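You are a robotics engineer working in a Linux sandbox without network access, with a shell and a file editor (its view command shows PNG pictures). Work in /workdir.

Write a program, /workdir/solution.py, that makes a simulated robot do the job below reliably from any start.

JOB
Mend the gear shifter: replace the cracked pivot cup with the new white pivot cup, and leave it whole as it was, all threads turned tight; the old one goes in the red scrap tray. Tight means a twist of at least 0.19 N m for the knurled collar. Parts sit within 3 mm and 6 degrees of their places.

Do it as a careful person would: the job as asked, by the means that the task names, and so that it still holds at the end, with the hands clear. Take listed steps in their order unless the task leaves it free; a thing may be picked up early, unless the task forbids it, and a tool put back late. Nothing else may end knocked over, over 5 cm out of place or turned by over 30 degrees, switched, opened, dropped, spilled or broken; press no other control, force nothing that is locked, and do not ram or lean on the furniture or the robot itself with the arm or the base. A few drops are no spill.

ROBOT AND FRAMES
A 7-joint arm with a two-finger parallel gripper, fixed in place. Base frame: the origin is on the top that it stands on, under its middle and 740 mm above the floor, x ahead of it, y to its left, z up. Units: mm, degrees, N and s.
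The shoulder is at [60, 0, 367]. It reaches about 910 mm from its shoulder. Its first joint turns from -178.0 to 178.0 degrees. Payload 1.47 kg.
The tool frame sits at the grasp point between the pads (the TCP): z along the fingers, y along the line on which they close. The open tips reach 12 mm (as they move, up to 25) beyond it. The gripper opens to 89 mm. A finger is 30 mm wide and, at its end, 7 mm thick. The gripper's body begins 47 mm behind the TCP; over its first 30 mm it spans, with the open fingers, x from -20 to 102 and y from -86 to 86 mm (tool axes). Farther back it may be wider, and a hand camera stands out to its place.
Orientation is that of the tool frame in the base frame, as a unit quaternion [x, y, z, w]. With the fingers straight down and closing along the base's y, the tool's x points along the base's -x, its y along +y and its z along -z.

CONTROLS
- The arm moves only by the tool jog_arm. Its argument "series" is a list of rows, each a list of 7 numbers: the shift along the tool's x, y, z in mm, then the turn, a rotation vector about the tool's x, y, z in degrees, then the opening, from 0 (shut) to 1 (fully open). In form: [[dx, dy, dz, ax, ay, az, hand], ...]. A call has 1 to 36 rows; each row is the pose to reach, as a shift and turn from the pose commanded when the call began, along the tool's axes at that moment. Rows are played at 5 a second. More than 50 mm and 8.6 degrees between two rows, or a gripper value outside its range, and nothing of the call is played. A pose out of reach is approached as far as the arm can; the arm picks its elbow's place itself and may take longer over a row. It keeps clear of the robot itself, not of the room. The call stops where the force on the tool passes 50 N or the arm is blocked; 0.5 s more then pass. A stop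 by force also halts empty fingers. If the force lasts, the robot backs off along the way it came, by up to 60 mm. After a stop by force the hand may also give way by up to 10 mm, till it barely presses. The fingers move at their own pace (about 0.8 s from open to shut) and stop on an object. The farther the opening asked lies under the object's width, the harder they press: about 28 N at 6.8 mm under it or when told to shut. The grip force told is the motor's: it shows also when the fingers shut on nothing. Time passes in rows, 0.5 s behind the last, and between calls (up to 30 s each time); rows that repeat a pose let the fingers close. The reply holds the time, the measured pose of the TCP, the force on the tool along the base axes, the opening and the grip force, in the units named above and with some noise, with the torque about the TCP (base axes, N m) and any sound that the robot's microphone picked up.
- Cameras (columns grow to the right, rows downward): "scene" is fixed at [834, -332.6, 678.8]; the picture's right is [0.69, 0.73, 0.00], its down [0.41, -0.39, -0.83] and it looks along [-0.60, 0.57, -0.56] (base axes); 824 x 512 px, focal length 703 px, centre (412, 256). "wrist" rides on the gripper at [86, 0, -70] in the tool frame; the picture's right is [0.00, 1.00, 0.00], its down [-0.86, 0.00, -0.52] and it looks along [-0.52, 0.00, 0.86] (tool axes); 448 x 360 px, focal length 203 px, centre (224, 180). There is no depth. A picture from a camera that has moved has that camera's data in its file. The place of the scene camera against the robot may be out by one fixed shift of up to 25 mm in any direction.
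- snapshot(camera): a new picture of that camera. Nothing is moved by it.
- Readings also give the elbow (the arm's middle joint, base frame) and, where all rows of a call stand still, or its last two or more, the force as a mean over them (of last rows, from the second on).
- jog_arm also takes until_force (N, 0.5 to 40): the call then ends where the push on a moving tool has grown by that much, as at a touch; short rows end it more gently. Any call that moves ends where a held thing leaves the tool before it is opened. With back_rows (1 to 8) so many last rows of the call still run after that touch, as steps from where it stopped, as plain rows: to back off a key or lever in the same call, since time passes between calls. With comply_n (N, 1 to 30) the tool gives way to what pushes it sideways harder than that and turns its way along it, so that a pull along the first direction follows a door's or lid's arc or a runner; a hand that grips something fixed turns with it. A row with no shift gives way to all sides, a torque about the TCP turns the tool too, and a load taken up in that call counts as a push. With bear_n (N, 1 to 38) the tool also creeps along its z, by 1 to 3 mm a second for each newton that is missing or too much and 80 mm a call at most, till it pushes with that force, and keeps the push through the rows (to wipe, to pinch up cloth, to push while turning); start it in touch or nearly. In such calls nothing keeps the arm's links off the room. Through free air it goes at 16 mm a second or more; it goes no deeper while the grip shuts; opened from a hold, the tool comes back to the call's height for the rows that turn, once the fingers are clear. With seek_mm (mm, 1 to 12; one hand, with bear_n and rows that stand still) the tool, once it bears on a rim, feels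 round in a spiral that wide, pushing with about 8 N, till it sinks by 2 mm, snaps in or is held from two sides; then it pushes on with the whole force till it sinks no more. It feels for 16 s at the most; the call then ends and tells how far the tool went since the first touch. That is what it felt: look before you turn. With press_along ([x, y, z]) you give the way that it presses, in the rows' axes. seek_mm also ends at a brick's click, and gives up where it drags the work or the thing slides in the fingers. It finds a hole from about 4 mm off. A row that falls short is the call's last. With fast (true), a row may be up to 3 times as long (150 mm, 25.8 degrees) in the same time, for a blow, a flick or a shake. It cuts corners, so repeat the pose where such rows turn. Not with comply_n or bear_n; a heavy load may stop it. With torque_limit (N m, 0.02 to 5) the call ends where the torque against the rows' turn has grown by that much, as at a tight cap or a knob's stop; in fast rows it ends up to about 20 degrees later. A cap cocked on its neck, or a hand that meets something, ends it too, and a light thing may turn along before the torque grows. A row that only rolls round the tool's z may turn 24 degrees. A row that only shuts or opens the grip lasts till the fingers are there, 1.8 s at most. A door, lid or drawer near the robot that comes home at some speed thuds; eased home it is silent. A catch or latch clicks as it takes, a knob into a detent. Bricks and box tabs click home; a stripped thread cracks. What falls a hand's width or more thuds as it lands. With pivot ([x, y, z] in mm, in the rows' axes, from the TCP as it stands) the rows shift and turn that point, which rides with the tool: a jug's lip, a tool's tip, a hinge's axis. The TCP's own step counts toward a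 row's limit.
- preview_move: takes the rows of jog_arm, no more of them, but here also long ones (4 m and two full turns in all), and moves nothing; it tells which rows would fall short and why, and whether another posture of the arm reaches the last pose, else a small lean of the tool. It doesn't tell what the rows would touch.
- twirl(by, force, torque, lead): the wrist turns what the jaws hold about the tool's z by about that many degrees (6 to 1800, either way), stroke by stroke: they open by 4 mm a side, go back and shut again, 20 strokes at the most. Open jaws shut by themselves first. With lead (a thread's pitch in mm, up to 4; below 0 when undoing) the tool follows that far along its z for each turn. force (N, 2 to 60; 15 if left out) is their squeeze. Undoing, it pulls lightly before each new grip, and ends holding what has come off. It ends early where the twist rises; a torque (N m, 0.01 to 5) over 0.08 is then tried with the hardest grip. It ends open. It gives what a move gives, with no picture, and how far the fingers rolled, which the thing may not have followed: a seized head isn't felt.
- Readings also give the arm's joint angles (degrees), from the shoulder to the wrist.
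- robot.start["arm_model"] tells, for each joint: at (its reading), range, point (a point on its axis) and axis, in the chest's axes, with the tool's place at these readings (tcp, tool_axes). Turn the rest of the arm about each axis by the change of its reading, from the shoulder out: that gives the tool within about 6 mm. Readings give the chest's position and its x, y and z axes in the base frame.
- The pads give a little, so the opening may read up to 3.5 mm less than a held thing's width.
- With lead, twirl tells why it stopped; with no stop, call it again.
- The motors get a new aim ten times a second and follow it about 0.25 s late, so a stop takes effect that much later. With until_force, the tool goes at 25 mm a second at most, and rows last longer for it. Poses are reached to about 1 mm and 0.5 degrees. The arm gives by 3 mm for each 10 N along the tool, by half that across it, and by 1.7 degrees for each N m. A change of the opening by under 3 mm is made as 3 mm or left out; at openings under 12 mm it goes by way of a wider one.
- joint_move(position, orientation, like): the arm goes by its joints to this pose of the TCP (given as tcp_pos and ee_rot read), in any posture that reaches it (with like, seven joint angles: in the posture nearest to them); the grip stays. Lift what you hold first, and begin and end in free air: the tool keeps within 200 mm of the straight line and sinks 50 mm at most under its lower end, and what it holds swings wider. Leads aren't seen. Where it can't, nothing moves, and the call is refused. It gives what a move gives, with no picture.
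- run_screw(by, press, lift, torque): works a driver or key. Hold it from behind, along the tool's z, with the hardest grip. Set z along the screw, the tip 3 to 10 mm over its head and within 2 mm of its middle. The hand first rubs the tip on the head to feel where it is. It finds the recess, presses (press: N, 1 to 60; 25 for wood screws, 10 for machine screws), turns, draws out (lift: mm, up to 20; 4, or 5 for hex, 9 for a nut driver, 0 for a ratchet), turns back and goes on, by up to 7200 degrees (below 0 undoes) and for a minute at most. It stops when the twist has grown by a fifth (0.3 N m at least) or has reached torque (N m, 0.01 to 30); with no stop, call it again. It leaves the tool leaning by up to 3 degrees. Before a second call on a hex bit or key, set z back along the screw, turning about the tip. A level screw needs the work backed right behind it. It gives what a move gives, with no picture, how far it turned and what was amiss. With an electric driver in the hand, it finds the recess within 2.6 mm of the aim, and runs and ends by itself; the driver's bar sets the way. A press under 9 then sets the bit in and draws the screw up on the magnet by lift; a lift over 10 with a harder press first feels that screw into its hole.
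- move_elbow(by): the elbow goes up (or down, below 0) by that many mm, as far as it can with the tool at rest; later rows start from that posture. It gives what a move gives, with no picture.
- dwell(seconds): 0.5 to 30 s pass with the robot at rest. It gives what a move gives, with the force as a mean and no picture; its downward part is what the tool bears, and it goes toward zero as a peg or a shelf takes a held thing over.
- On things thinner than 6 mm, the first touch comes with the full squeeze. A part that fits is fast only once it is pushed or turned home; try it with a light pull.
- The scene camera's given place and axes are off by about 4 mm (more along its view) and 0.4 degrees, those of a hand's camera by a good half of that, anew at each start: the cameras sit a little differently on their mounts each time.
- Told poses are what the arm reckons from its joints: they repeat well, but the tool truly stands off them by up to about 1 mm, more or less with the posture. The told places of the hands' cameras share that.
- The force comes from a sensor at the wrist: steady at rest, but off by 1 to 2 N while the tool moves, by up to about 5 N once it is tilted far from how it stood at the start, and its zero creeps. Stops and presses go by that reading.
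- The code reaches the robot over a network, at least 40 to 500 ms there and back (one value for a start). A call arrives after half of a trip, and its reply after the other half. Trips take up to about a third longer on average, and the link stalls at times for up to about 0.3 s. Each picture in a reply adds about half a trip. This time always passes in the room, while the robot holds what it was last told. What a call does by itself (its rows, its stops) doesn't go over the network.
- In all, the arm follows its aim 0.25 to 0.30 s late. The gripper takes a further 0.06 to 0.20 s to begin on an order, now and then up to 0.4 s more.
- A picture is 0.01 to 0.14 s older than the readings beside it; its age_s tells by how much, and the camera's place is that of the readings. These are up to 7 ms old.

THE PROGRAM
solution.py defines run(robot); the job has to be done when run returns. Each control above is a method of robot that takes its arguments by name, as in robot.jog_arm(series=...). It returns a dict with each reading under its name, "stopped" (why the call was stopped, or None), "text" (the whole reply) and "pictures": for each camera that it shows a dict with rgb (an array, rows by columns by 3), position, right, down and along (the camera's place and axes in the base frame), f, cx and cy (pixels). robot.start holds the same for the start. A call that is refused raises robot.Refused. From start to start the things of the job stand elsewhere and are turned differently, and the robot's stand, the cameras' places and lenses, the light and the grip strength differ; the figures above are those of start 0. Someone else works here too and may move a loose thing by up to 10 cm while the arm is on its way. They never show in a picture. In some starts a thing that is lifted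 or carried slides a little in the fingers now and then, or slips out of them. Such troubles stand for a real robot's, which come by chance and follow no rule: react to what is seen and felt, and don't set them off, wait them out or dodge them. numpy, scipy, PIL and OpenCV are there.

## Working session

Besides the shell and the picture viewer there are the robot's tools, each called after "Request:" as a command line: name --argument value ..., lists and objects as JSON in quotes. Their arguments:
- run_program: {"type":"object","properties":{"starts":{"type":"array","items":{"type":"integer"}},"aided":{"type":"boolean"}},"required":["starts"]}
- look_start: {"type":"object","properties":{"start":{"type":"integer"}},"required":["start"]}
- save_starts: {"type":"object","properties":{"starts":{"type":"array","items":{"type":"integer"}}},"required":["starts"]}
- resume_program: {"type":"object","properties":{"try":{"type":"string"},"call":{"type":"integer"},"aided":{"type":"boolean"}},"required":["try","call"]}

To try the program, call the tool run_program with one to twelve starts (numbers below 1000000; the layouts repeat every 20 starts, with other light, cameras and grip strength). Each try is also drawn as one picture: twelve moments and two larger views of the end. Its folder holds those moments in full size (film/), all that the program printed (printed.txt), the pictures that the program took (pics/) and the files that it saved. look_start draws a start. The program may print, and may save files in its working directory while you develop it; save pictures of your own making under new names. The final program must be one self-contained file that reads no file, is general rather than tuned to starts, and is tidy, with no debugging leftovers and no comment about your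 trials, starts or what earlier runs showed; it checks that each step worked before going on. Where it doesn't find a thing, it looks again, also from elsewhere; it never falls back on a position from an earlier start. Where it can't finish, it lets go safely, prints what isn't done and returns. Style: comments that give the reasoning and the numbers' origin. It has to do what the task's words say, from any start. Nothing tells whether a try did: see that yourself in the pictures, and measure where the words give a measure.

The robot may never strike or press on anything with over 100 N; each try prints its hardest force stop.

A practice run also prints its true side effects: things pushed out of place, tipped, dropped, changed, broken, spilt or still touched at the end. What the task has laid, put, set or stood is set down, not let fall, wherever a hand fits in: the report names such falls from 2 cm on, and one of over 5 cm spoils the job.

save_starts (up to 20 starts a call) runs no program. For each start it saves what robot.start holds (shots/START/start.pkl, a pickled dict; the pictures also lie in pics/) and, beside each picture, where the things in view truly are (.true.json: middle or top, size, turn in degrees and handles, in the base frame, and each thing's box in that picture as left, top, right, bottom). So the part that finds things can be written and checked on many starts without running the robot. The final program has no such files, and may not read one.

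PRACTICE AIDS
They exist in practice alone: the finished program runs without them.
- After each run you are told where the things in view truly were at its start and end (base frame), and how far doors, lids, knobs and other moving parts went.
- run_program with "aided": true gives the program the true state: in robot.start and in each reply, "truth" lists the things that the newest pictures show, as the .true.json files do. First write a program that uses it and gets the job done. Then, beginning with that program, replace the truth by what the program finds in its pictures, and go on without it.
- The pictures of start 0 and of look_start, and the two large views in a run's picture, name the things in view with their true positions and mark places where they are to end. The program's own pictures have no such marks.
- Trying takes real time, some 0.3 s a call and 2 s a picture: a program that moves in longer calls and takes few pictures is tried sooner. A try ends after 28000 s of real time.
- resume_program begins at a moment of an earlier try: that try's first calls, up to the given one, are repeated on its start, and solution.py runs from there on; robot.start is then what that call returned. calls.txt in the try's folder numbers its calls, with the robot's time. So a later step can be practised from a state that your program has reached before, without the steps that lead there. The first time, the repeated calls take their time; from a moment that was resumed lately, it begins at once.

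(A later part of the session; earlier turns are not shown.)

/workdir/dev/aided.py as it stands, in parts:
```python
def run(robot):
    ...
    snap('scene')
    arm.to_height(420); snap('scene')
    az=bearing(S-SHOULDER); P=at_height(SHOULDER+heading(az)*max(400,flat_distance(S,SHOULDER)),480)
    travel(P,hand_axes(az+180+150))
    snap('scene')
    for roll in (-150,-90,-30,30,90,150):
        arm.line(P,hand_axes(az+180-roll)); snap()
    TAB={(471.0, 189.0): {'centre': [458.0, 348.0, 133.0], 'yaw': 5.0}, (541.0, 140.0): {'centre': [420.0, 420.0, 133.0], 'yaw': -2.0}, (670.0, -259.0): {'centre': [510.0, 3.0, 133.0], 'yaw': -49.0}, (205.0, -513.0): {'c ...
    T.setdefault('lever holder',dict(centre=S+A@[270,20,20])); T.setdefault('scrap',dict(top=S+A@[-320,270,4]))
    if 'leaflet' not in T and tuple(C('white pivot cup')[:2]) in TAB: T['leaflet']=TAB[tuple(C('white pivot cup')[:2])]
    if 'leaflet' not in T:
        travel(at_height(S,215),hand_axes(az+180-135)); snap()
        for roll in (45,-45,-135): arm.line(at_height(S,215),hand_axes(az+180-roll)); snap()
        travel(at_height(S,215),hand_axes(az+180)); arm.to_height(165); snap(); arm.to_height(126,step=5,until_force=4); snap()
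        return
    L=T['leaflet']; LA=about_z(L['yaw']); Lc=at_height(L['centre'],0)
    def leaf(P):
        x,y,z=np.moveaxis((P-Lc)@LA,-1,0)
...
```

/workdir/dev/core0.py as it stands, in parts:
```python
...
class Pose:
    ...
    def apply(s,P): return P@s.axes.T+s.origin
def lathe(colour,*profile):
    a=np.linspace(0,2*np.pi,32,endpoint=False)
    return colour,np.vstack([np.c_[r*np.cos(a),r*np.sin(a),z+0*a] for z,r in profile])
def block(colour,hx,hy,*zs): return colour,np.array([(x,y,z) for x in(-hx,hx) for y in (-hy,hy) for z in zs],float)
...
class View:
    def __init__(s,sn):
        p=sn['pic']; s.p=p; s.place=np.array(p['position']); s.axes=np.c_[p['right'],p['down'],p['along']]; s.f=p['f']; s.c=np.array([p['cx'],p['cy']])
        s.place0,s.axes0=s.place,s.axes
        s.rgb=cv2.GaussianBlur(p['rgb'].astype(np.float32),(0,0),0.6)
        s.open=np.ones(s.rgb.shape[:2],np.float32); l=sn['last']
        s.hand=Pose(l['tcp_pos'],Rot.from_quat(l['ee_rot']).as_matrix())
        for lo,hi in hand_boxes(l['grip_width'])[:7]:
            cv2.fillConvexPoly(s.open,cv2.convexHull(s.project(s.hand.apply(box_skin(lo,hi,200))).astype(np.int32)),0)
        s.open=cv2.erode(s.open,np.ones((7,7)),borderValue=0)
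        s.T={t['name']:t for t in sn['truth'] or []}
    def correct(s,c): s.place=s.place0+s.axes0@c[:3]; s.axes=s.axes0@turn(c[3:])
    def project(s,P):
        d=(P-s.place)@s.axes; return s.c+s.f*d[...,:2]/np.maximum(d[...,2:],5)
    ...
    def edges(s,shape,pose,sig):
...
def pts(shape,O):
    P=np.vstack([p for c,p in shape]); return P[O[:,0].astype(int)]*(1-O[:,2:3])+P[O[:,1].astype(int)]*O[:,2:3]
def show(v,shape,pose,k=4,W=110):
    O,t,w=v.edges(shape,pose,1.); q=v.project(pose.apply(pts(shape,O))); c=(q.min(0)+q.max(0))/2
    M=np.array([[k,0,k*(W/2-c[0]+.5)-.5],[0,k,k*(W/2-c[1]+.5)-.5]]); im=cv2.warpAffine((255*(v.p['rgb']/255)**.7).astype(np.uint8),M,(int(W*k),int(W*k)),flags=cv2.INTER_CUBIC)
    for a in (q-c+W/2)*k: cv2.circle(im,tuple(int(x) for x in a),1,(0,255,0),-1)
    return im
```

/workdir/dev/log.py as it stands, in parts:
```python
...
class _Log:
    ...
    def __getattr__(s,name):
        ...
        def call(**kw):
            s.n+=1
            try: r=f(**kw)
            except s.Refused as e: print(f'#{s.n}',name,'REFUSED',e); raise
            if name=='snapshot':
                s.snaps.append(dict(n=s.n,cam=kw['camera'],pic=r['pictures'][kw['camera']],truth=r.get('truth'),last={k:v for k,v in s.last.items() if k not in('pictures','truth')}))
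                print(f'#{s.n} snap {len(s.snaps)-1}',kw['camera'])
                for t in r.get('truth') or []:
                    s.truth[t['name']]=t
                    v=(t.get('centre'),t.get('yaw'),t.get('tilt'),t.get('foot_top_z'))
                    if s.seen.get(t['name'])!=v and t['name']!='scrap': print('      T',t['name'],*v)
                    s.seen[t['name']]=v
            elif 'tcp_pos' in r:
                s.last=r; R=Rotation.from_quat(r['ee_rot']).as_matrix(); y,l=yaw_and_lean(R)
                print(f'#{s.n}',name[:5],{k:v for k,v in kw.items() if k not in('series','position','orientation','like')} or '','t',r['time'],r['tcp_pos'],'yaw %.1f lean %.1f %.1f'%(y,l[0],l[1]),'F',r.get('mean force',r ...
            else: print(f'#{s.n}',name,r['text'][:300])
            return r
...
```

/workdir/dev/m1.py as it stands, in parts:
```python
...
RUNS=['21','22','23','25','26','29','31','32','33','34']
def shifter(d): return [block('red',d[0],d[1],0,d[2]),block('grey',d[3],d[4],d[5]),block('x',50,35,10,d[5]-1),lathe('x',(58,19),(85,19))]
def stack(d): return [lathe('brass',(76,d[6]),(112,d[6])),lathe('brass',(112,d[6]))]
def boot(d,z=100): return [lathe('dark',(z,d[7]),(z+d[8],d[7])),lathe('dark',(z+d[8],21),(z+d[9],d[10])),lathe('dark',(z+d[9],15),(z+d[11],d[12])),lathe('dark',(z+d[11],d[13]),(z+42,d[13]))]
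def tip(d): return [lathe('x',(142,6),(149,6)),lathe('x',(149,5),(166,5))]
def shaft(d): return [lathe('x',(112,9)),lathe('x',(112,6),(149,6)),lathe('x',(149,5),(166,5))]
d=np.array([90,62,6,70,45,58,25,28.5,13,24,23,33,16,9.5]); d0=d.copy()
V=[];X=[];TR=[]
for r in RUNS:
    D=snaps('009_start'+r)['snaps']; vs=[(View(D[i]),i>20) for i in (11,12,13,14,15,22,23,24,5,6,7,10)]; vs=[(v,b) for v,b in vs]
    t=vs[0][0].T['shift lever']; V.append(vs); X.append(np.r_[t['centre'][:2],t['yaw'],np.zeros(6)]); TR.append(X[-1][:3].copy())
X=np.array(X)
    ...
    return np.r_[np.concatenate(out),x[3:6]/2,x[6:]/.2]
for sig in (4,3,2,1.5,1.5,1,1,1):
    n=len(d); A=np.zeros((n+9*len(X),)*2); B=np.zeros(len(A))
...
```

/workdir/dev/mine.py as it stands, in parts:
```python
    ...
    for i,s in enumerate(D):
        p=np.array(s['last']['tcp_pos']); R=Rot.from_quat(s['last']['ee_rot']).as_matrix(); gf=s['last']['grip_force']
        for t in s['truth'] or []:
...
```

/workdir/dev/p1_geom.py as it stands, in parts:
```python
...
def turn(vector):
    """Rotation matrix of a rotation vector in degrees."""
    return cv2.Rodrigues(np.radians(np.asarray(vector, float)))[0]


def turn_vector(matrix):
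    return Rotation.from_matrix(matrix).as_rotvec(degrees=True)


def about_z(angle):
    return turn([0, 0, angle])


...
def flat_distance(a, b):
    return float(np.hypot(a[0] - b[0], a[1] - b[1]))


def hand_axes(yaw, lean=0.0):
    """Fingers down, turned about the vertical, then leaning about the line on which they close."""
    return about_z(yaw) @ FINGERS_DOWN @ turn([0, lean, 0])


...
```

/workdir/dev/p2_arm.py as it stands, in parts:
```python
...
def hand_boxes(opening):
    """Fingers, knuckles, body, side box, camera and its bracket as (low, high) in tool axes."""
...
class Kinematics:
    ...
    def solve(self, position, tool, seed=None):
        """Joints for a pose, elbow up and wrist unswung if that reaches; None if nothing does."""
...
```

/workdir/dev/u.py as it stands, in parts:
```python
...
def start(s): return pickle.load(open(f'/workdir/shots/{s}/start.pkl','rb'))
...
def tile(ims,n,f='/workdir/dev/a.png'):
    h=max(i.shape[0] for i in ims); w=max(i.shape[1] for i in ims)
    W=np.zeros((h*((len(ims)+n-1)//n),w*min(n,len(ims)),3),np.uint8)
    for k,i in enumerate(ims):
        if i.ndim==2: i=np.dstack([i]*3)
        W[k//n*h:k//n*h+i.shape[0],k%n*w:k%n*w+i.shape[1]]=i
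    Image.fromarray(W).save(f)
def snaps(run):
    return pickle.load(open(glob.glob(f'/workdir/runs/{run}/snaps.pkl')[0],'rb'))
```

View /workdir/dev/a.png

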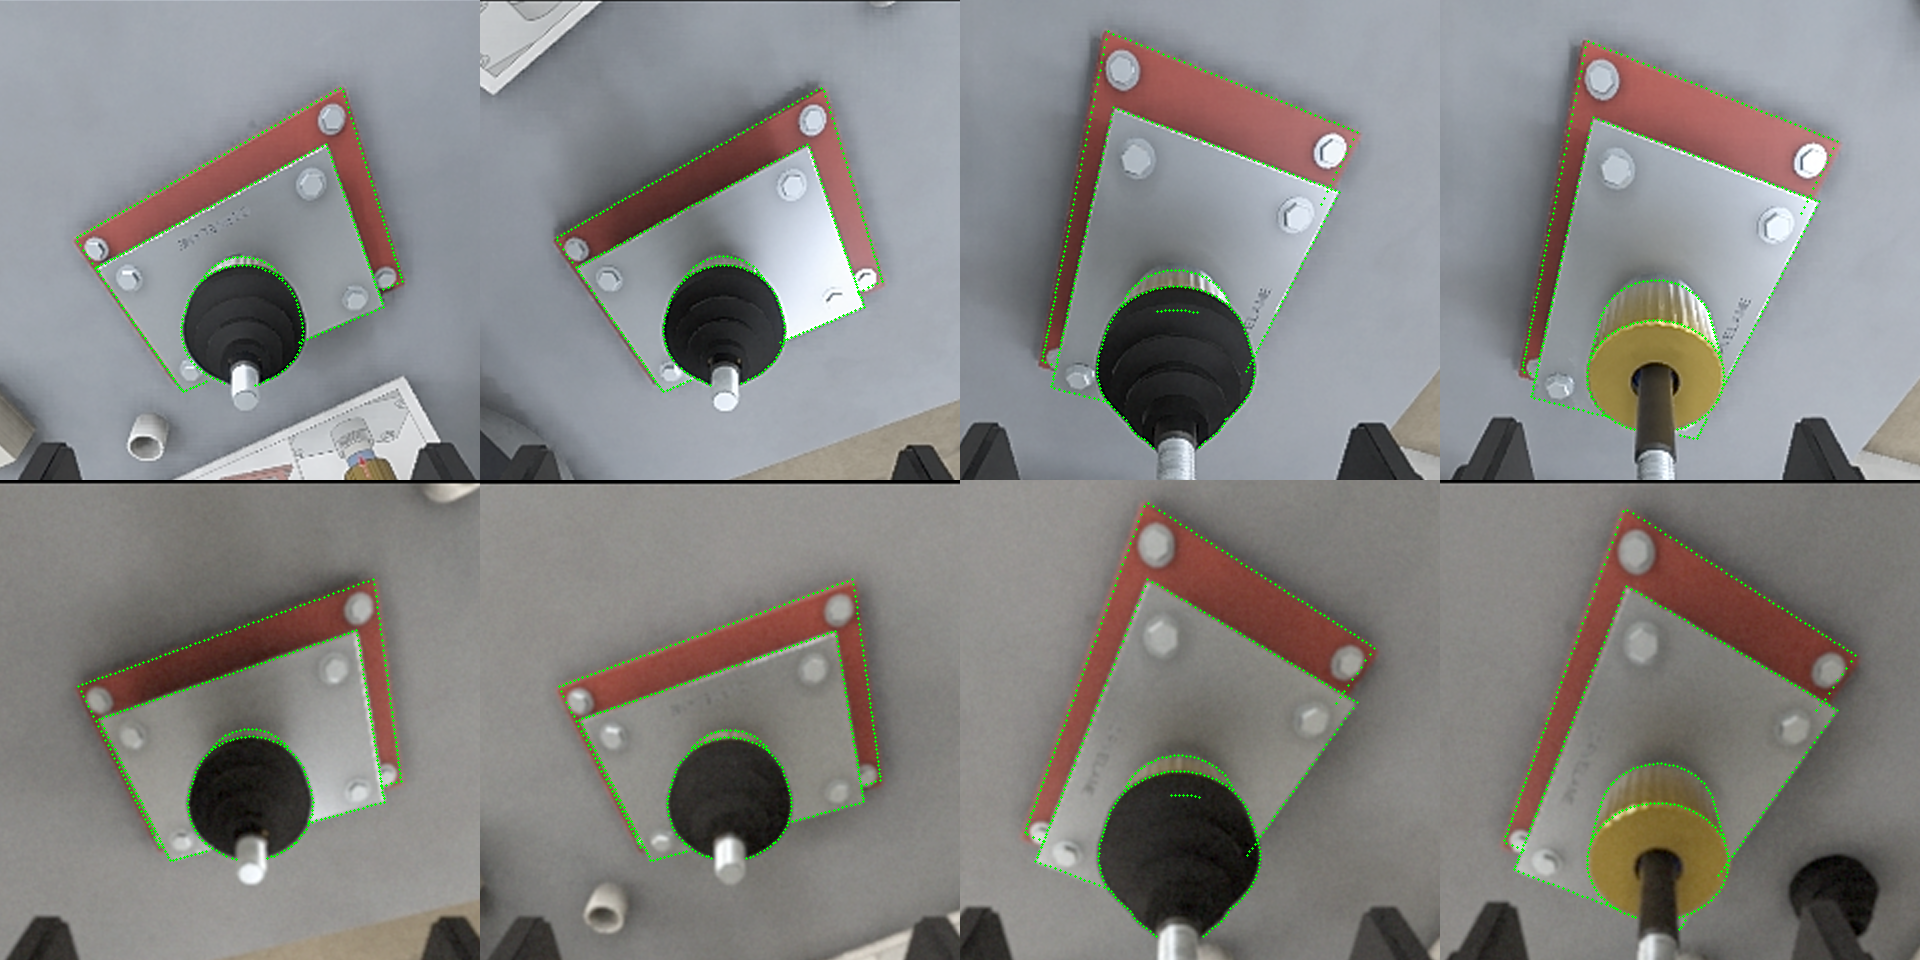

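```bash
cd /workdir/dev; sed -i 's/d=np.array(\[90,62,6,70,45,58,25,28.5,13,24,23,33,16,9.5\])/d=np.array([95,65,8,70,48,56,25,28.2,15,24,22.5,33,16.5,10.5])/; s/for sig in (4,3,2,1.5,1.5,1,1,1)/for sig in (3,2,1.5,1.5,1,1,1)/; s/(11,12,13,14,15,22,23,24,5,6,7,10)/(11,12,13,14,15,16,22,23,24)/' m1.py; cat >> m1.py <<'E'
pickle.dump({r:X[k] for k,r in enumerate(RUNS)},open('cal.pkl','wb'))
import re
for k,r in enumerate(RUNS):
    out=[]
    for j in (4,5,6,7,8):
        v,b=V[k][j]; x=X[k].copy(); v.correct(x[3:]); S=stack(d)+shaft(d) if b else boot(d)+tip(d); p=x[:2].copy()
        for sig in (2,1,1):
            O,t,w=v.edges(S,Pose([*p,0]),sig)
            p=least_squares(lambda p:((v.project(pts(S,O)+[*p,0])-t)*O[:,3:5]).sum(1)*w,p,loss='cauchy',f_scale=.4*sig).x
        out+=list(p-TR[k][:2])
    A=[];B=[]
    for l in open(f'../runs/009_start{r}/printed.txt').read().split('snap 24 ')[1].split('snap 25 ')[0].split('\n')[:22]:
        m=re.search(r'(\[[^\]]*\]) yaw (\S+) .* F (\[[^\]]*\]) Tz \S+ w (\S+) (\S+)',l)
        if m and float(m[5])>20:
            p=np.array(eval(m[1]))[:2]-TR[k][:2]; y=hand_axes(float(m[2]))[:2,1]; F=np.array(eval(m[3]))[:2]; A.append(y); B.append(p@y+F@y/6.7)
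    print(r,(X[k,:2]-TR[k][:2]).round(1),np.round(out,1),'felt',np.linalg.lstsq(np.array(A),np.array(B),rcond=None)[0].round(1))
E
python3 m1.py
```

```text
[95.  64.8  6.7 70.1 48.3 55.6 25.1 28.2 14.9 23.9 22.5 33.9 16.2 10.5] 1.45945620536804
[95.1 64.9  6.5 70.2 48.3 55.6 24.9 28.1 15.  24.2 22.3 34.4 16.  10.4] 0.7310790121555248
[95.2 65.   7.  70.3 48.4 55.6 24.8 28.1 15.  24.3 22.2 34.6 16.  10.4] 0.4413070455193514
[95.2 65.   7.6 70.3 48.4 55.7 24.8 28.1 15.1 24.5 22.1 34.7 16.  10.4] 0.2386471927165928
[95.1 64.9  8.3 70.3 48.5 55.7 24.8 28.1 15.1 24.6 22.1 34.8 15.9 10.4] 0.22127038240432917
[95.1 64.9  8.8 70.3 48.5 55.7 24.8 28.1 15.2 24.7 22.  34.8 15.9 10.5] 0.20833737403153274
[95.1 64.9  9.1 70.3 48.5 55.7 24.8 28.1 15.2 24.7 22.  34.8 15.9 10.5] 0.2033968418836548
[[-0.76 -1.04  0.05  0.09 -2.58  2.76  0.12 -0.26 -0.16]
 [ 0.62 -1.4  -0.17  2.1  -0.21  0.88 -0.15 -0.04 -0.04]
 [ 0.    0.48  0.04  0.21 -1.29 -1.29 -0.12  0.15  0.1 ]
 [-2.18 -1.12  0.15 -0.29  1.6   7.21  0.08 -0.11 -0.08]
 [-1.66  1.29 -0.17  0.13  1.    3.28 -0.01 -0.18 -0.1 ]
 [ 0.77  0.85  0.12  1.51  0.81 -2.37  0.17 -0.   -0.  ]
 [-1.02 -1.65 -0.28 -0.12  0.63 -1.51 -0.04 -0.04 -0.  ]
 [-0.6   0.86 -0.14  0.69  1.2  -2.54  0.96  0.32  0.18]
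 [ 0.33  0.75 -0.39 -0.04 -0.41 -4.81  0.07 -0.13 -0.07]
 [ 1.32 -0.1   0.15 -1.05 -2.59  1.58  0.48  0.11  0.08]]
21 [-0.8 -1. ] [-0.6 -1.  -0.8 -1.  -0.7 -1.  -0.6 -0.9 -0.7 -1. ] felt [0.2 1.1]
22 [ 0.6 -1.4] [ 0.6 -1.4  0.5 -1.4  0.9 -1.6  0.7 -1.4  0.7 -1.3] felt [0.2 0.2]
23 [0.  0.5] [0.  0.6 0.  0.5 0.2 0.4 0.4 0.3 0.1 0.3] felt [-0.7 -0.3]
25 [-2.2 -1.1] [-2.3 -0.9 -2.3 -1.1 -1.7 -0.9 -1.7 -1.3 -1.9 -1.2] felt [-0.7 -0.3]
26 [-1.7  1.3] [-1.7  1.6 -1.4  1.7 -1.8  0.9 -1.8  1.1 -1.7  1.1] felt [-1.2  0.4]
29 [0.8 0.9] [0.5 1.  0.5 1.  0.9 0.8 0.9 1.  1.  0.7] felt [0.  0.3]
31 [-1.  -1.6] [-0.8 -1.4 -1.4 -1.4 -0.8 -1.8 -0.8 -1.8 -0.9 -1.9] felt [-1.  -0.7]
32 [-0.6  0.9] [-2.6  1.9 -3.1  2.4 -1.9  1.3 -2.5  1.7 -2.7  2.2] felt [-0.  0.]
33 [0.3 0.7] [ 0.4  1.  -0.1  0.7  0.6  0.7  0.6  0.7  0.5  0.8] felt [-0.1  0.4]
34 [ 1.3 -0.1] [ 1.4 -0.2  1.4 -0.2  1.4  0.1  1.5 -0.   1.5  0.1] felt [-0.2 -0.7]
```

```bash
cd /workdir/dev; cat > c3.py <<'E'
from core0 import *
np.set_printoptions(suppress=True,linewidth=150)
for r in ('21','32'):
    D=snaps('009_start'+r)['snaps']
    for i in (11,12,13,14,15,16,22,23,24):
        v=View(D[i]); print(r,i,v.hand.origin,((v.place-v.hand.origin)@v.hand.axes).round(1),turn_vector(v.hand.axes.T@v.axes).round(2),v.T['knurled collar']['centre'])
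E
python3 c3.py; for r in 21 32 34; do grep -A17 "snap 24 " ../runs/009_start$r/printed.txt | cut -c1-140; done
```

```text
21 11 [330.5  90.2 214.7] [ 87.7   1.5 -70.3] [-24.28 -24.43  87.53] [330.0, 90.0, 94.0]
21 12 [330.   89.9 214.6] [ 84.8   1.5 -70.7] [-24.39 -24.32  87.65] [330.0, 90.0, 94.0]
21 13 [330.3  90.3 214.9] [ 84.   -0.9 -70.8] [-24.53 -24.36  87.66] [330.0, 90.0, 94.0]
21 14 [330.1  89.5 214.7] [ 86.2  -1.1 -71. ] [-24.44 -24.53  87.6 ] [330.0, 90.0, 94.0]
21 15 [329.7  89.7 165.3] [ 84.4   0.3 -70.8] [-24.49 -24.27  87.61] [330.0, 90.0, 94.0]
21 16 [330.   89.8 125.7] [ 84.2   0.2 -70.8] [-24.48 -24.27  87.6 ] [330.0, 90.0, 94.0]
21 22 [330.1  89.5 214.7] [ 84.4   0.4 -70.7] [-24.46 -24.29  87.61] [330.0, 90.0, 94.0]
21 23 [330.2  89.6 164.9] [ 84.3   0.2 -70.9] [-24.48 -24.16  87.67] [330.0, 90.0, 94.0]
21 24 [330.   90.1 123.3] [ 84.1   0.5 -70.5] [-24.51 -24.27  87.65] [330.0, 90.0, 94.0]
32 11 [329.5 -10.1 215. ] [ 85.4   1.4 -70.9] [-24.32 -24.38  87.63] [330.0, -10.0, 94.0]
32 12 [330.2  -9.4 215.9] [ 84.    0.2 -70.4] [-24.33 -24.33  87.64] [330.0, -10.0, 94.0]
32 13 [329.7  -9.4 214.6] [ 85.3  -0.9 -70.9] [-24.4  -24.43  87.7 ] [330.0, -10.0, 94.0]
32 14 [329.9  -9.9 214.8] [ 86.9   0.2 -70.5] [-24.34 -24.5   87.66] [330.0, -10.0, 94.0]
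32 15 [329.5  -9.4 165.2] [ 84.6  -1.  -70.9] [-24.44 -24.22  87.67] [330.0, -10.0, 94.0]
32 16 [329.8 -10.2 126. ] [ 84.5  -1.3 -70.7] [-24.39 -24.4   87.6 ] [330.0, -10.0, 94.0]
32 22 [329.9 -10.5 214.8] [ 84.5  -1.4 -70.6] [-24.53 -24.34  87.52] [330.0, -10.0, 94.0]
32 23 [329.8 -10.5 164.7] [ 84.2  -1.4 -71.1] [-24.41 -24.2   87.55] [330.0, -10.0, 94.0]
32 24 [330.   -9.9 122.8] [ 84.9  -1.4 -70.7] [-24.48 -24.31  87.53] [330.0, -10.0, 94.0]
#64 snap 24 wrist
#65 jog_a  t 95.3 [329.7, 90.1, 122.8] yaw 70.3 lean 0.2 -0.0 F [-0.3, 0.3, 0.0] Tz -0.01 w 73.2 0.0 q [2, -7, 18, 167, 6, 20, 124]
#66 jog_a  t 97.5 [329.9, 90.4, 122.8] yaw 70.4 lean 0.2 -0.0 F [-0.36, 0.35, 0.44] Tz -0.02 w 49.7 27.6 q [2, -7, 18, 167, 6, 20, 124]
#67 jog_a  t 100.8 [329.7, 90.9, 123.7] yaw -33.4 lean 0.1 0.1 F [-1.5, 5.4, 0.3] Tz -0.06 w 49.7 27.4 q [29, -7, -12, 166, -4, 21, -125]
#68 jog_a  t 102.5 [329.7, 90.9, 123.7] yaw -33.2 lean 0.1 0.1 F [-0.28, 0.38, -0.09] Tz -0.02 w 61.9 0.2 q [29, -7, -12, 166, -4, 21, -125]
#69 jog_a  t 105.9 [329.8, 89.8, 124.5] yaw 70.3 lean -0.2 -0.1 F [-0.2, 0.0, -0.1] Tz -0.01 w 61.9 0.0 q [0, -8, 21, 166, 8, 21, 122]
#70 jog_a  t 107.9 [329.8, 90.0, 124.5] yaw 70.4 lean -0.2 -0.1 F [-0.15, 0.01, 0.28] Tz -0.01 w 49.7 27.7 q [0, -8, 21, 166, 8, 21, 122]
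#71 jog_a  t 111.2 [329.6, 91.0, 125.4] yaw -33.4 lean -0.2 0.1 F [-0.8, 5.2, -0.1] Tz -0.05 w 49.7 28.3 q [28, -8, -11, 167, -3, 21, -126]
#72 jog_a  t 112.9 [329.6, 91.0, 125.3] yaw -33.0 lean -0.2 0.1 F [0.11, 0.4, -0.09] Tz -0.02 w 61.9 0.1 q [28, -8, -11, 167, -3, 21, -126]
#73 jog_a  t 116.2 [330.1, 89.3, 125.0] yaw 70.4 lean 0.2 -0.1 F [0.0, 0.2, 0.2] Tz -0.01 w 61.9 0.0 q [-2, -8, 22, 167, 9, 21, 122]
#74 jog_a  t 118.2 [330.0, 89.8, 125.0] yaw 70.6 lean 0.1 -0.1 F [-0.34, 0.1, 0.22] Tz -0.01 w 49.7 27.3 q [-2, -8, 22, 167, 9, 21, 122]
#75 jog_a  t 121.5 [329.4, 90.9, 126.1] yaw -33.2 lean 0.1 -0.0 F [-1.3, 4.9, 0.1] Tz -0.05 w 49.7 27.2 q [28, -8, -10, 166, -4, 21, -126]
#76 jog_a  t 123.2 [329.4, 90.9, 126.0] yaw -33.0 lean 0.1 -0.0 F [-0.2, 0.22, 0.21] Tz -0.01 w 61.9 0.0 q [28, -8, -10, 166, -4, 21, -126]
#77 jog_a  t 126.6 [330.0, 90.0, 126.1] yaw 70.4 lean 0.2 -0.0 F [0.1, 0.2, -0.2] Tz -0.02 w 61.9 0.1 q [-3, -8, 24, 167, 9, 21, 122]
#78 jog_a  t 128.6 [329.6, 89.7, 126.0] yaw 70.5 lean 0.2 -0.0 F [-0.31, 0.12, 0.12] Tz -0.01 w 49.7 27.3 q [-3, -8, 24, 167, 9, 21, 122]
#79 jog_a  t 131.9 [329.4, 91.1, 127.3] yaw -33.4 lean 0.2 0.2 F [-1.1, 4.2, 0.5] Tz -0.05 w 49.7 27.7 q [27, -8, -10, 166, -3, 22, -126]
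#80 jog_a  t 133.6 [329.4, 91.1, 127.2] yaw -33.2 lean 0.2 0.2 F [0.04, 0.09, 0.13] Tz -0.01 w 61.9 0.1 q [27, -8, -10, 166, -3, 22, -126]
#81 jog_a  t 136.9 [330.1, 90.5, 127.5] yaw 70.2 lean 0.1 -0.2 F [0.0, 0.2, -0.1] Tz -0.02 w 61.9 0.2 q [-3, -9, 24, 166, 10, 22, 121]
#66 snap 24 wrist
#67 jog_a  t 107.5 [329.8, -10.0, 122.8] yaw 49.8 lean 0.1 0.0 F [0.0, 0.0, 0.1] Tz 0.0 w 73.2 0.1 q [-20, -10, 21, 169, 10, 20, 121]
#68 jog_a  t 109.6 [329.9, -9.9, 122.9] yaw 49.9 lean 0.1 0.0 F [-0.02, 0.01, 0.3] Tz 0.02 w 49.9 28.2 q [-20, -10, 21, 169, 10, 20, 121]
#69 jog_a  t 112.9 [330.0, -9.8, 124.1] yaw -54.1 lean 0.2 0.0 F [0.1, -0.6, 0.4] Tz 0.01 w 49.9 27.6 q [15, -10, -20, 169, -10, 21, -121]
#70 jog_a  t 114.2 [330.0, -9.8, 124.0] yaw -54.3 lean 0.1 -0.1 F [0.04, -0.22, 0.26] Tz 0.01 w 61.9 0.1 q [15, -10, -20, 169, -10, 21, -121
#71 jog_a  t 117.7 [329.3, -10.0, 123.7] yaw 49.5 lean 0.0 -0.1 F [-0.5, 0.0, 0.2] Tz 0.0 w 61.9 0.1 q [-20, -10, 20, 169, 11, 21, 121]
#72 jog_a  t 119.7 [330.1, -9.8, 123.9] yaw 49.7 lean 0.0 -0.1 F [-0.14, 0.1, 0.43] Tz 0.0 w 49.9 27.4 q [-20, -10, 20, 169, 10, 21, 121]
#73 jog_a  t 123.0 [330.2, -9.9, 125.2] yaw -54.3 lean -0.1 -0.1 F [0.0, 0.1, 0.3] Tz 0.02 w 49.9 27.2 q [16, -11, -21, 169, -11, 21, -121]
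#74 jog_a  t 124.4 [330.2, -9.9, 125.2] yaw -54.3 lean -0.1 -0.1 F [-0.12, 0.09, 0.39] Tz 0.01 w 61.9 0.1 q [16, -11, -20, 169, -11, 21, -12
#75 jog_a  t 127.7 [330.2, -10.1, 124.9] yaw 49.8 lean 0.1 -0.2 F [0.0, 0.0, 0.2] Tz -0.01 w 61.9 0.0 q [-20, -11, 20, 169, 11, 21, 121]
#76 jog_a  t 129.8 [330.1, -10.0, 125.0] yaw 50.1 lean 0.1 -0.2 F [-0.17, -0.01, 0.44] Tz -0.01 w 49.9 27.8 q [-19, -11, 20, 169, 11, 21, 12
#77 jog_a  t 133.1 [329.9, -9.9, 125.9] yaw -54.3 lean 0.0 -0.2 F [0.0, 0.0, 0.2] Tz 0.01 w 49.9 27.7 q [16, -11, -21, 169, -11, 21, -120]
#78 jog_a  t 134.6 [329.9, -10.0, 125.9] yaw -54.3 lean 0.0 -0.2 F [-0.11, -0.13, 0.18] Tz 0.0 w 61.9 0.1 q [16, -11, -21, 169, -11, 21, -12
#79 jog_a  t 137.9 [329.5, -9.9, 126.5] yaw 49.7 lean -0.2 0.1 F [0.1, -0.3, 0.2] Tz 0.01 w 61.9 0.1 q [-20, -11, 20, 169, 10, 22, 121]
#80 jog_a  t 139.5 [329.8, -10.1, 126.4] yaw 49.9 lean -0.0 0.1 F [0.11, -0.35, 0.33] Tz -0.01 w 49.9 27.6 q [-20, -11, 20, 169, 10, 22, 121
#81 jog_a  t 142.9 [329.9, -9.9, 127.5] yaw -54.3 lean -0.1 0.1 F [-0.1, -0.2, 0.1] Tz 0.02 w 49.9 27.4 q [17, -12, -22, 169, -11, 22, -120]
#82 jog_a  t 144.4 [329.9, -9.8, 127.5] yaw -54.3 lean -0.1 0.1 F [-0.12, -0.15, 0.12] Tz 0.0 w 61.9 0.0 q [17, -12, -22, 169, -11, 22, -120
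#83 jog_a  t 147.8 [329.9, -10.1, 127.1] yaw 49.5 lean 0.0 -0.1 F [0.0, -0.2, 0.2] Tz 0.0 w 62.4 0.0 q [-20, -11, 20, 169, 11, 22, 121]
#65 snap 24 wrist
#66 jog_a  t 125.3 [261.6, -133.9, 122.4] yaw 18.2 lean 0.3 -0.2 F [0.4, -0.2, 0.6] Tz 0.0 w 73.0 0.1 q [-52, -16, 25, 174, 19, 21, 116]
#67 jog_a  t 127.6 [261.9, -134.5, 122.6] yaw 18.4 lean 0.1 -0.2 F [0.45, -0.7, 0.6] Tz 0.0 w 50.2 27.6 q [-52, -16, 25, 174, 19, 21, 116]
#68 jog_a  t 131.2 [261.7, -134.2, 123.7] yaw -85.4 lean 0.1 0.1 F [0.3, -0.3, 0.7] Tz 0.03 w 49.8 27.5 q [-14, -16, -26, 174, -20, 22, -116
#69 jog_a  t 132.8 [261.7, -134.2, 123.6] yaw -85.5 lean 0.1 0.1 F [0.46, -0.19, 0.11] Tz 0.02 w 61.9 0.1 q [-14, -16, -26, 174, -19, 22, -1
#70 jog_a  t 136.3 [261.4, -133.9, 124.6] yaw 18.4 lean -0.2 -0.1 F [0.6, -0.2, 0.0] Tz 0.01 w 61.9 0.1 q [-52, -17, 25, 174, 19, 22, 115]
#71 jog_a  t 138.7 [262.1, -134.5, 124.8] yaw 18.6 lean -0.1 -0.1 F [-0.04, -2.22, 1.67] Tz 0.02 w 49.8 27.2 q [-52, -17, 24, 174, 19, 22, 1
#72 jog_a  t 142.3 [261.8, -135.1, 126.0] yaw -85.7 lean -0.2 -0.0 F [-1.0, -2.5, 3.2] Tz -0.05 w 49.8 27.1 q [-14, -17, -27, 174, -20, 22, 
#73 jog_a  t 144.3 [261.7, -133.9, 124.8] yaw -85.7 lean -0.1 0.1 F [0.12, -1.04, 1.21] Tz 0.0 w 61.9 0.2 q [-14, -17, -27, 174, -20, 22, -1
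#74 jog_a  t 147.9 [262.3, -133.5, 125.6] yaw 18.2 lean 0.1 -0.1 F [0.6, -0.3, 0.4] Tz 0.01 w 61.9 0.0 q [-52, -17, 25, 174, 19, 22, 116]
#75 jog_a  t 150.2 [261.8, -134.4, 125.6] yaw 18.4 lean 0.0 -0.2 F [0.62, -0.5, 0.69] Tz 0.0 w 49.8 28.0 q [-52, -17, 24, 174, 19, 22, 116]
#76 jog_a  t 153.8 [261.9, -134.5, 126.6] yaw -85.1 lean 0.1 -0.2 F [0.1, -3.7, -0.2] Tz -0.04 w 49.8 27.8 q [-13, -18, -27, 174, -21, 23, -
#77 jog_a  t 155.3 [261.8, -133.7, 126.6] yaw -85.5 lean 0.1 0.2 F [0.37, -0.92, -0.03] Tz 0.0 w 61.9 0.1 q [-13, -18, -28, 174, -20, 23, -1
#78 jog_a  t 158.9 [262.2, -133.7, 126.1] yaw 18.2 lean 0.0 -0.2 F [0.6, -0.3, 0.2] Tz 0.0 w 61.9 0.0 q [-54, -17, 27, 174, 21, 23, 114]
#79 jog_a  t 161.2 [262.5, -134.2, 126.2] yaw 18.4 lean 0.1 0.0 F [1.87, 0.16, 0.41] Tz -0.01 w 49.8 27.7 q [-54, -17, 27, 174, 20, 23, 115]
#80 jog_a  t 164.9 [262.0, -135.3, 127.2] yaw -85.4 lean 0.0 -0.2 F [0.8, -2.6, -0.9] Tz -0.04 w 49.8 27.9 q [-13, -18, -28, 174, -22, 23, -
#81 jog_a  t 166.4 [261.7, -134.3, 127.1] yaw -85.7 lean 0.0 -0.2 F [0.38, -0.74, 0.05] Tz 0.0 w 61.9 0.0 q [-13, -18, -28, 174, -22, 23, -1
#82 jog_a  t 170.0 [262.1, -134.2, 127.1] yaw 18.2 lean -0.1 0.1 F [0.7, -0.2, 0.7] Tz 0.01 w 61.9 0.0 q [-53, -18, 26, 174, 20, 23, 115]
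```

```bash
cd /workdir/dev; python3 - <<'E'
s=open('core0.py').read()
s=s.replace("        for lo,hi in hand_boxes(l","        s.place=s.place0=s.hand.apply(np.array([86,0,-70.])); s.axes=s.axes0=s.hand.axes@turn([-24.38,-24.38,87.64])\n        for lo,hi in hand_boxes(l")
s=s.replace("block('x',50,35,10,d[5]-1),","")
open('core0.py','w').write(s)
E
sed -i "s/block('x',50,35,10,d\[5\]-1),//; s/95,65,8,70,48,56/95,65,10,70.3,48.5,55.7/; s/for sig in (3,2,1.5,1.5,1,1,1)/for sig in (5,4,3,2,1.5,1.5,1,1,1)/" m1.py; python3 m1.py; python3 -c "
from u import *
for s in range(0,20,3):
    z=start(s); p=z['pictures']['wrist']; R=Rot.from_quat(z['ee_rot']).as_matrix(); print(z['tcp_pos'],z['ee_rot'],((p['position']-np.array(z['tcp_pos']))@R).round(1),p['f'])"
```

```text
[94.7 64.4  7.3 70.1 48.5 54.8 25.1 28.2 14.4 24.  22.2 33.6 16.2 10.2] 1.8663971722126038
[95.1 64.5  6.1 70.3 48.6 55.1 25.  28.2 14.7 24.2 22.2 34.4 16.  10.3] 0.7152885049581524
[95.3 64.7  5.9 70.4 48.6 55.4 25.  28.2 14.9 24.4 22.2 34.7 16.  10.4] 0.3778186738491106
[95.3 64.8  6.7 70.4 48.5 55.6 24.9 28.2 15.  24.5 22.1 34.7 15.9 10.5] 0.2469957619905509
[95.2 64.8  7.7 70.4 48.5 55.7 24.9 28.1 15.  24.6 22.1 34.7 15.9 10.5] 0.24395379424095853
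[95.2 64.8  8.4 70.4 48.5 55.7 24.8 28.1 15.  24.6 22.  34.8 15.9 10.5] 0.2413330525159854
[95.2 64.8  9.  70.4 48.5 55.7 24.8 28.1 15.  24.6 22.  34.8 15.9 10.5] 0.2390821129083567
[95.1 64.8  9.2 70.4 48.5 55.7 24.8 28.1 15.  24.6 22.  34.8 15.9 10.5] 0.23605411499737677
[95.1 64.9  9.3 70.4 48.5 55.7 24.8 28.1 15.  24.6 22.  34.8 15.9 10.5] 0.23362754285335574
[[ 0.4   0.24 -0.04 -0.32 -2.03  2.29  0.11 -0.13 -0.07]
 [ 0.22  0.13 -0.23  1.75  0.58  0.33 -0.14  0.08  0.  ]
 [-0.69 -0.64 -0.02  0.4  -1.26 -1.79 -0.29  0.15  0.08]
 [-0.91 -0.19  0.   -0.77  2.14  6.96  0.02  0.02 -0.  ]
 [-0.94  0.19 -0.23  0.21  1.43  3.03 -0.08 -0.18 -0.09]
 [-0.05  0.02  0.12  1.71  1.43 -2.71  0.09 -0.01 -0.04]
 [-0.47 -0.7  -0.22  0.24  1.71 -1.66  0.04 -0.13 -0.08]
 [-0.03  0.12 -0.24  2.09 -1.76 -4.79  0.05  0.06 -0.01]
 [-0.2   0.3  -0.37 -0.29 -0.03 -5.19 -0.01 -0.09 -0.06]
 [-0.12 -0.65  0.12 -0.9  -1.83  1.35  0.48  0.06  0.05]]
21 [0.4 0.2] [0.4 0.2 0.6 0.3 0.4 0.1 0.5 0.3 0.4 0.3] felt [0.2 1.1]
22 [0.2 0.1] [0.1 0.1 0.1 0.3 0.4 0.2 0.1 0.  0.4 0. ] felt [0.2 0.2]
23 [-0.7 -0.6] [-0.4 -1.  -0.8 -0.6 -0.2 -0.8  0.  -1.2 -0.4 -0.6] felt [-0.7 -0.3]
25 [-0.9 -0.2] [-0.7 -0.2 -1.  -0.3 -0.4 -0.  -0.5  0.1 -0.8  0.1] felt [-0.7 -0.3]
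26 [-0.9  0.2] [-0.9  0.4 -0.9  0.5 -1.2 -0.4 -1.4  0.  -0.7  0.1] felt [-1.2  0.4]
29 [-0.  0.] [ 0.1 -0.  -0.1 -0.   0.1  0.   0.1  0.2  0.   0.2] felt [0.  0.3]
31 [-0.5 -0.7] [-0.4 -0.7 -0.7 -0.6 -0.5 -1.  -0.3 -0.8 -0.5 -0.8] felt [-1.  -0.7]
32 [-0.   0.1] [-0.3  0.4 -0.1  0.1  0.3 -0.1  0.5 -0.   0.1  0.2] felt [-0.  0.]
33 [-0.2  0.3] [-0.8  0.  -0.5  0.4  0.3  0.6 -0.   0.2  0.1  0.2] felt [-0.1  0.4]
34 [-0.1 -0.6] [-0.  -0.5 -0.  -0.6 -0.  -0.7 -0.3 -0.6  0.3 -0.7] felt [-0.2 -0.7]
[447.4, -121.7, 352.9] [0.0, 1.0, 0.0, 0.001] [ 84.6   0.2 -70.7] 202.7
[475.7, 31.2, 367.0] [0.0, 1.0, -0.001, 0.0] [ 85.9  -1.5 -70.2] 202.7
[277.5, -369.2, 350.3] [0.001, 1.0, 0.0, 0.0] [ 86.2  -1.1 -70.7] 202.7
[269.4, 273.4, 311.9] [-0.001, 1.0, 0.0, 0.0] [ 85.4   1.  -70.5] 202.7
[411.2, 212.9, 329.5] [0.0, 1.0, 0.0, -0.001] [ 87.1   0.8 -70.5] 202.7
[159.8, 399.7, 336.3] [0.0, 1.0, 0.0, 0.0] [ 87.2   0.3 -70.6] 202.7
[417.7, -144.2, 338.1] [0.0, 1.0, 0.0, 0.0] [ 86.9   0.  -70.7] 202.7
```

```bash
cd /workdir/dev; cat > m2.py <<'E'
from core0 import *
np.set_printoptions(suppress=True,linewidth=150)
CAL=pickle.load(open('cal.pkl','rb')); DD={r:snaps('009_start'+r)['snaps'] for r in CAL}
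ims=[]
def measure(shp,d,name,sel,sigs=(3,2,1.5,1,1,1),W=110,z0=None,group=False):
    d=np.array(d,float); V=[];X=[]
    for r,D in DD.items():
        T={};vs=[]
        for s in D[::-1]: T.update({t['name']:t for t in s['truth']})
        for i,s in enumerate(D):
            T.update({t['name']:t for t in s['truth']})
            if s['cam']=='wrist' and name in T and sel(i,s,T[name]):
                v=View(s); v.correct(CAL[r][3:]); t=T[name]; x=np.r_[t['centre'][:2],t['yaw'],t['foot_top_z'][0]]
                if group: vs.append(v)
                else: V.append([v]); X.append(x)
        if vs: V.append(vs); X.append(x)
    X=np.array(X); X0=X.copy(); P=lambda x:Pose([x[0],x[1],x[3]],about_z(x[2]))
    def res(d,x,x0,vs,E):
        S=shp(d); return np.r_[np.concatenate([((v.project(P(x).apply(pts(S,O)))-t)*O[:,3:5]).sum(1)*w for v,(O,t,w) in zip(vs,E)]),(x-x0)*[3,3,1,20]]
    for sig in sigs:
        n=len(d); A=np.zeros((n+4*len(X),)*2); B=np.zeros(len(A))
        for k,(x,vs) in enumerate(zip(X,V)):
            E=[v.edges(shp(d),P(x),sig) for v in vs]
            r=res(d,x,X0[k],vs,E); J=np.array([(res(d+e[:n],x+e[n:],X0[k],vs,E)-r)/.01 for e in np.eye(n+4)*.01]).T
            w=1/(1+(r/(.4*sig))**2); w[-4:]=1; i=np.r_[:n,n+4*k:n+4*k+4]; A[np.ix_(i,i)]+=J.T*w@J; B[i]+=J.T*w@r
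        s=-np.linalg.solve(A+np.eye(len(A))*.3,B); d+=s[:n]; X+=s[n:].reshape(-1,4)
    print(name,len(X),d.round(1),(X-X0).std(0).round(2))
    for k in np.linspace(0,len(X)-1,4).astype(int): ims.append(show(V[k][len(V[k])//2],shp(d),P(X[k]),360/W,W))
near=lambda s,t,a,b: flat_distance(s['last']['tcp_pos'],t['centre'])<10 and a<s['last']['tcp_pos'][2]-t['centre'][2]<b and s['last']['grip_force']<1
cup=lambda d:[lathe('w',(0,d[2]),(2,d[0]),(29,d[0])),lathe('w',(29,d[0])),lathe('w',(29,d[1]))]
measure(cup,[15,13,14],'white pivot cup',lambda i,s,t:near(s,t,0,120) and t['centre'][2]<20,W=80)
col=lambda d:[lathe('w',(0,d[0]),(36,d[0])),lathe('w',(36,d[2])),lathe('w',(36,d[1]))]
measure(col,[25,9,24],'knurled collar',lambda i,s,t:near(s,t,0,120) and t['centre'][2]<20,W=120)
hol=lambda d:[block('w',d[0],d[0],0,40),block('w',d[0],d[0],40),lathe('w',(40,d[1]))]
measure(hol,[35,6.5],'lever holder',lambda i,s,t:i==34,W=120)
tray=lambda d:[('r',np.vstack([block('',d[0],d[1],0)[1],block('',d[2],d[3],30)[1]]))]
measure(tray,[75,55,75,55],'red scrap tray',lambda i,s,t:i in(42,44),W=240)
lev=lambda d:[lathe('b',(d[0],d[2]),(d[1],d[2])),lathe('b',(d[1],d[2])),lathe('k',(d[1],d[3]),(d[4],d[3])),lathe('s',(d[4],d[5]),(d[6],d[5]))]
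measure(lev,[57,69,15,6,111,5,128.5],'shift lever',lambda i,s,t:near(s,t,0,150) and t['centre'][2]<80,W=180)
leaf=lambda d:[('w',np.array([(x,y,z) for x in(-d[0],d[0]) for y,z in((d[1],0),(d[2],d[3]))]))]
measure(leaf,[210,-96.5,28,265],'leaflet',lambda i,s,t:3<=i<=10,W=400,group=True,sigs=(4,3,3,2,1.5,1,1))
tile(ims,4)
E
python3 m2.py
```

```text
white pivot cup 29 [15.2 13.1 13.9] [0.47 0.48 0.03 0.01]
knurled collar 35 [24.7  8.7 24.3] [0.37 0.25 0.08 0.01]
lever holder 10 [35.2  6.2] [0.5  0.36 0.16 0.  ]
red scrap tray 20 [65.7 54.7 73.8 55. ] [0.39 0.37 0.16 0.  ]
shift lever 37 [ 56.9  69.   14.6   5.8 113.2   5.1 128.5] [0.41 0.3  0.02 0.  ]
leaflet 10 [209.9 -95.3  32.2 260.1] [0.41 0.28 0.41 0.  ]
```

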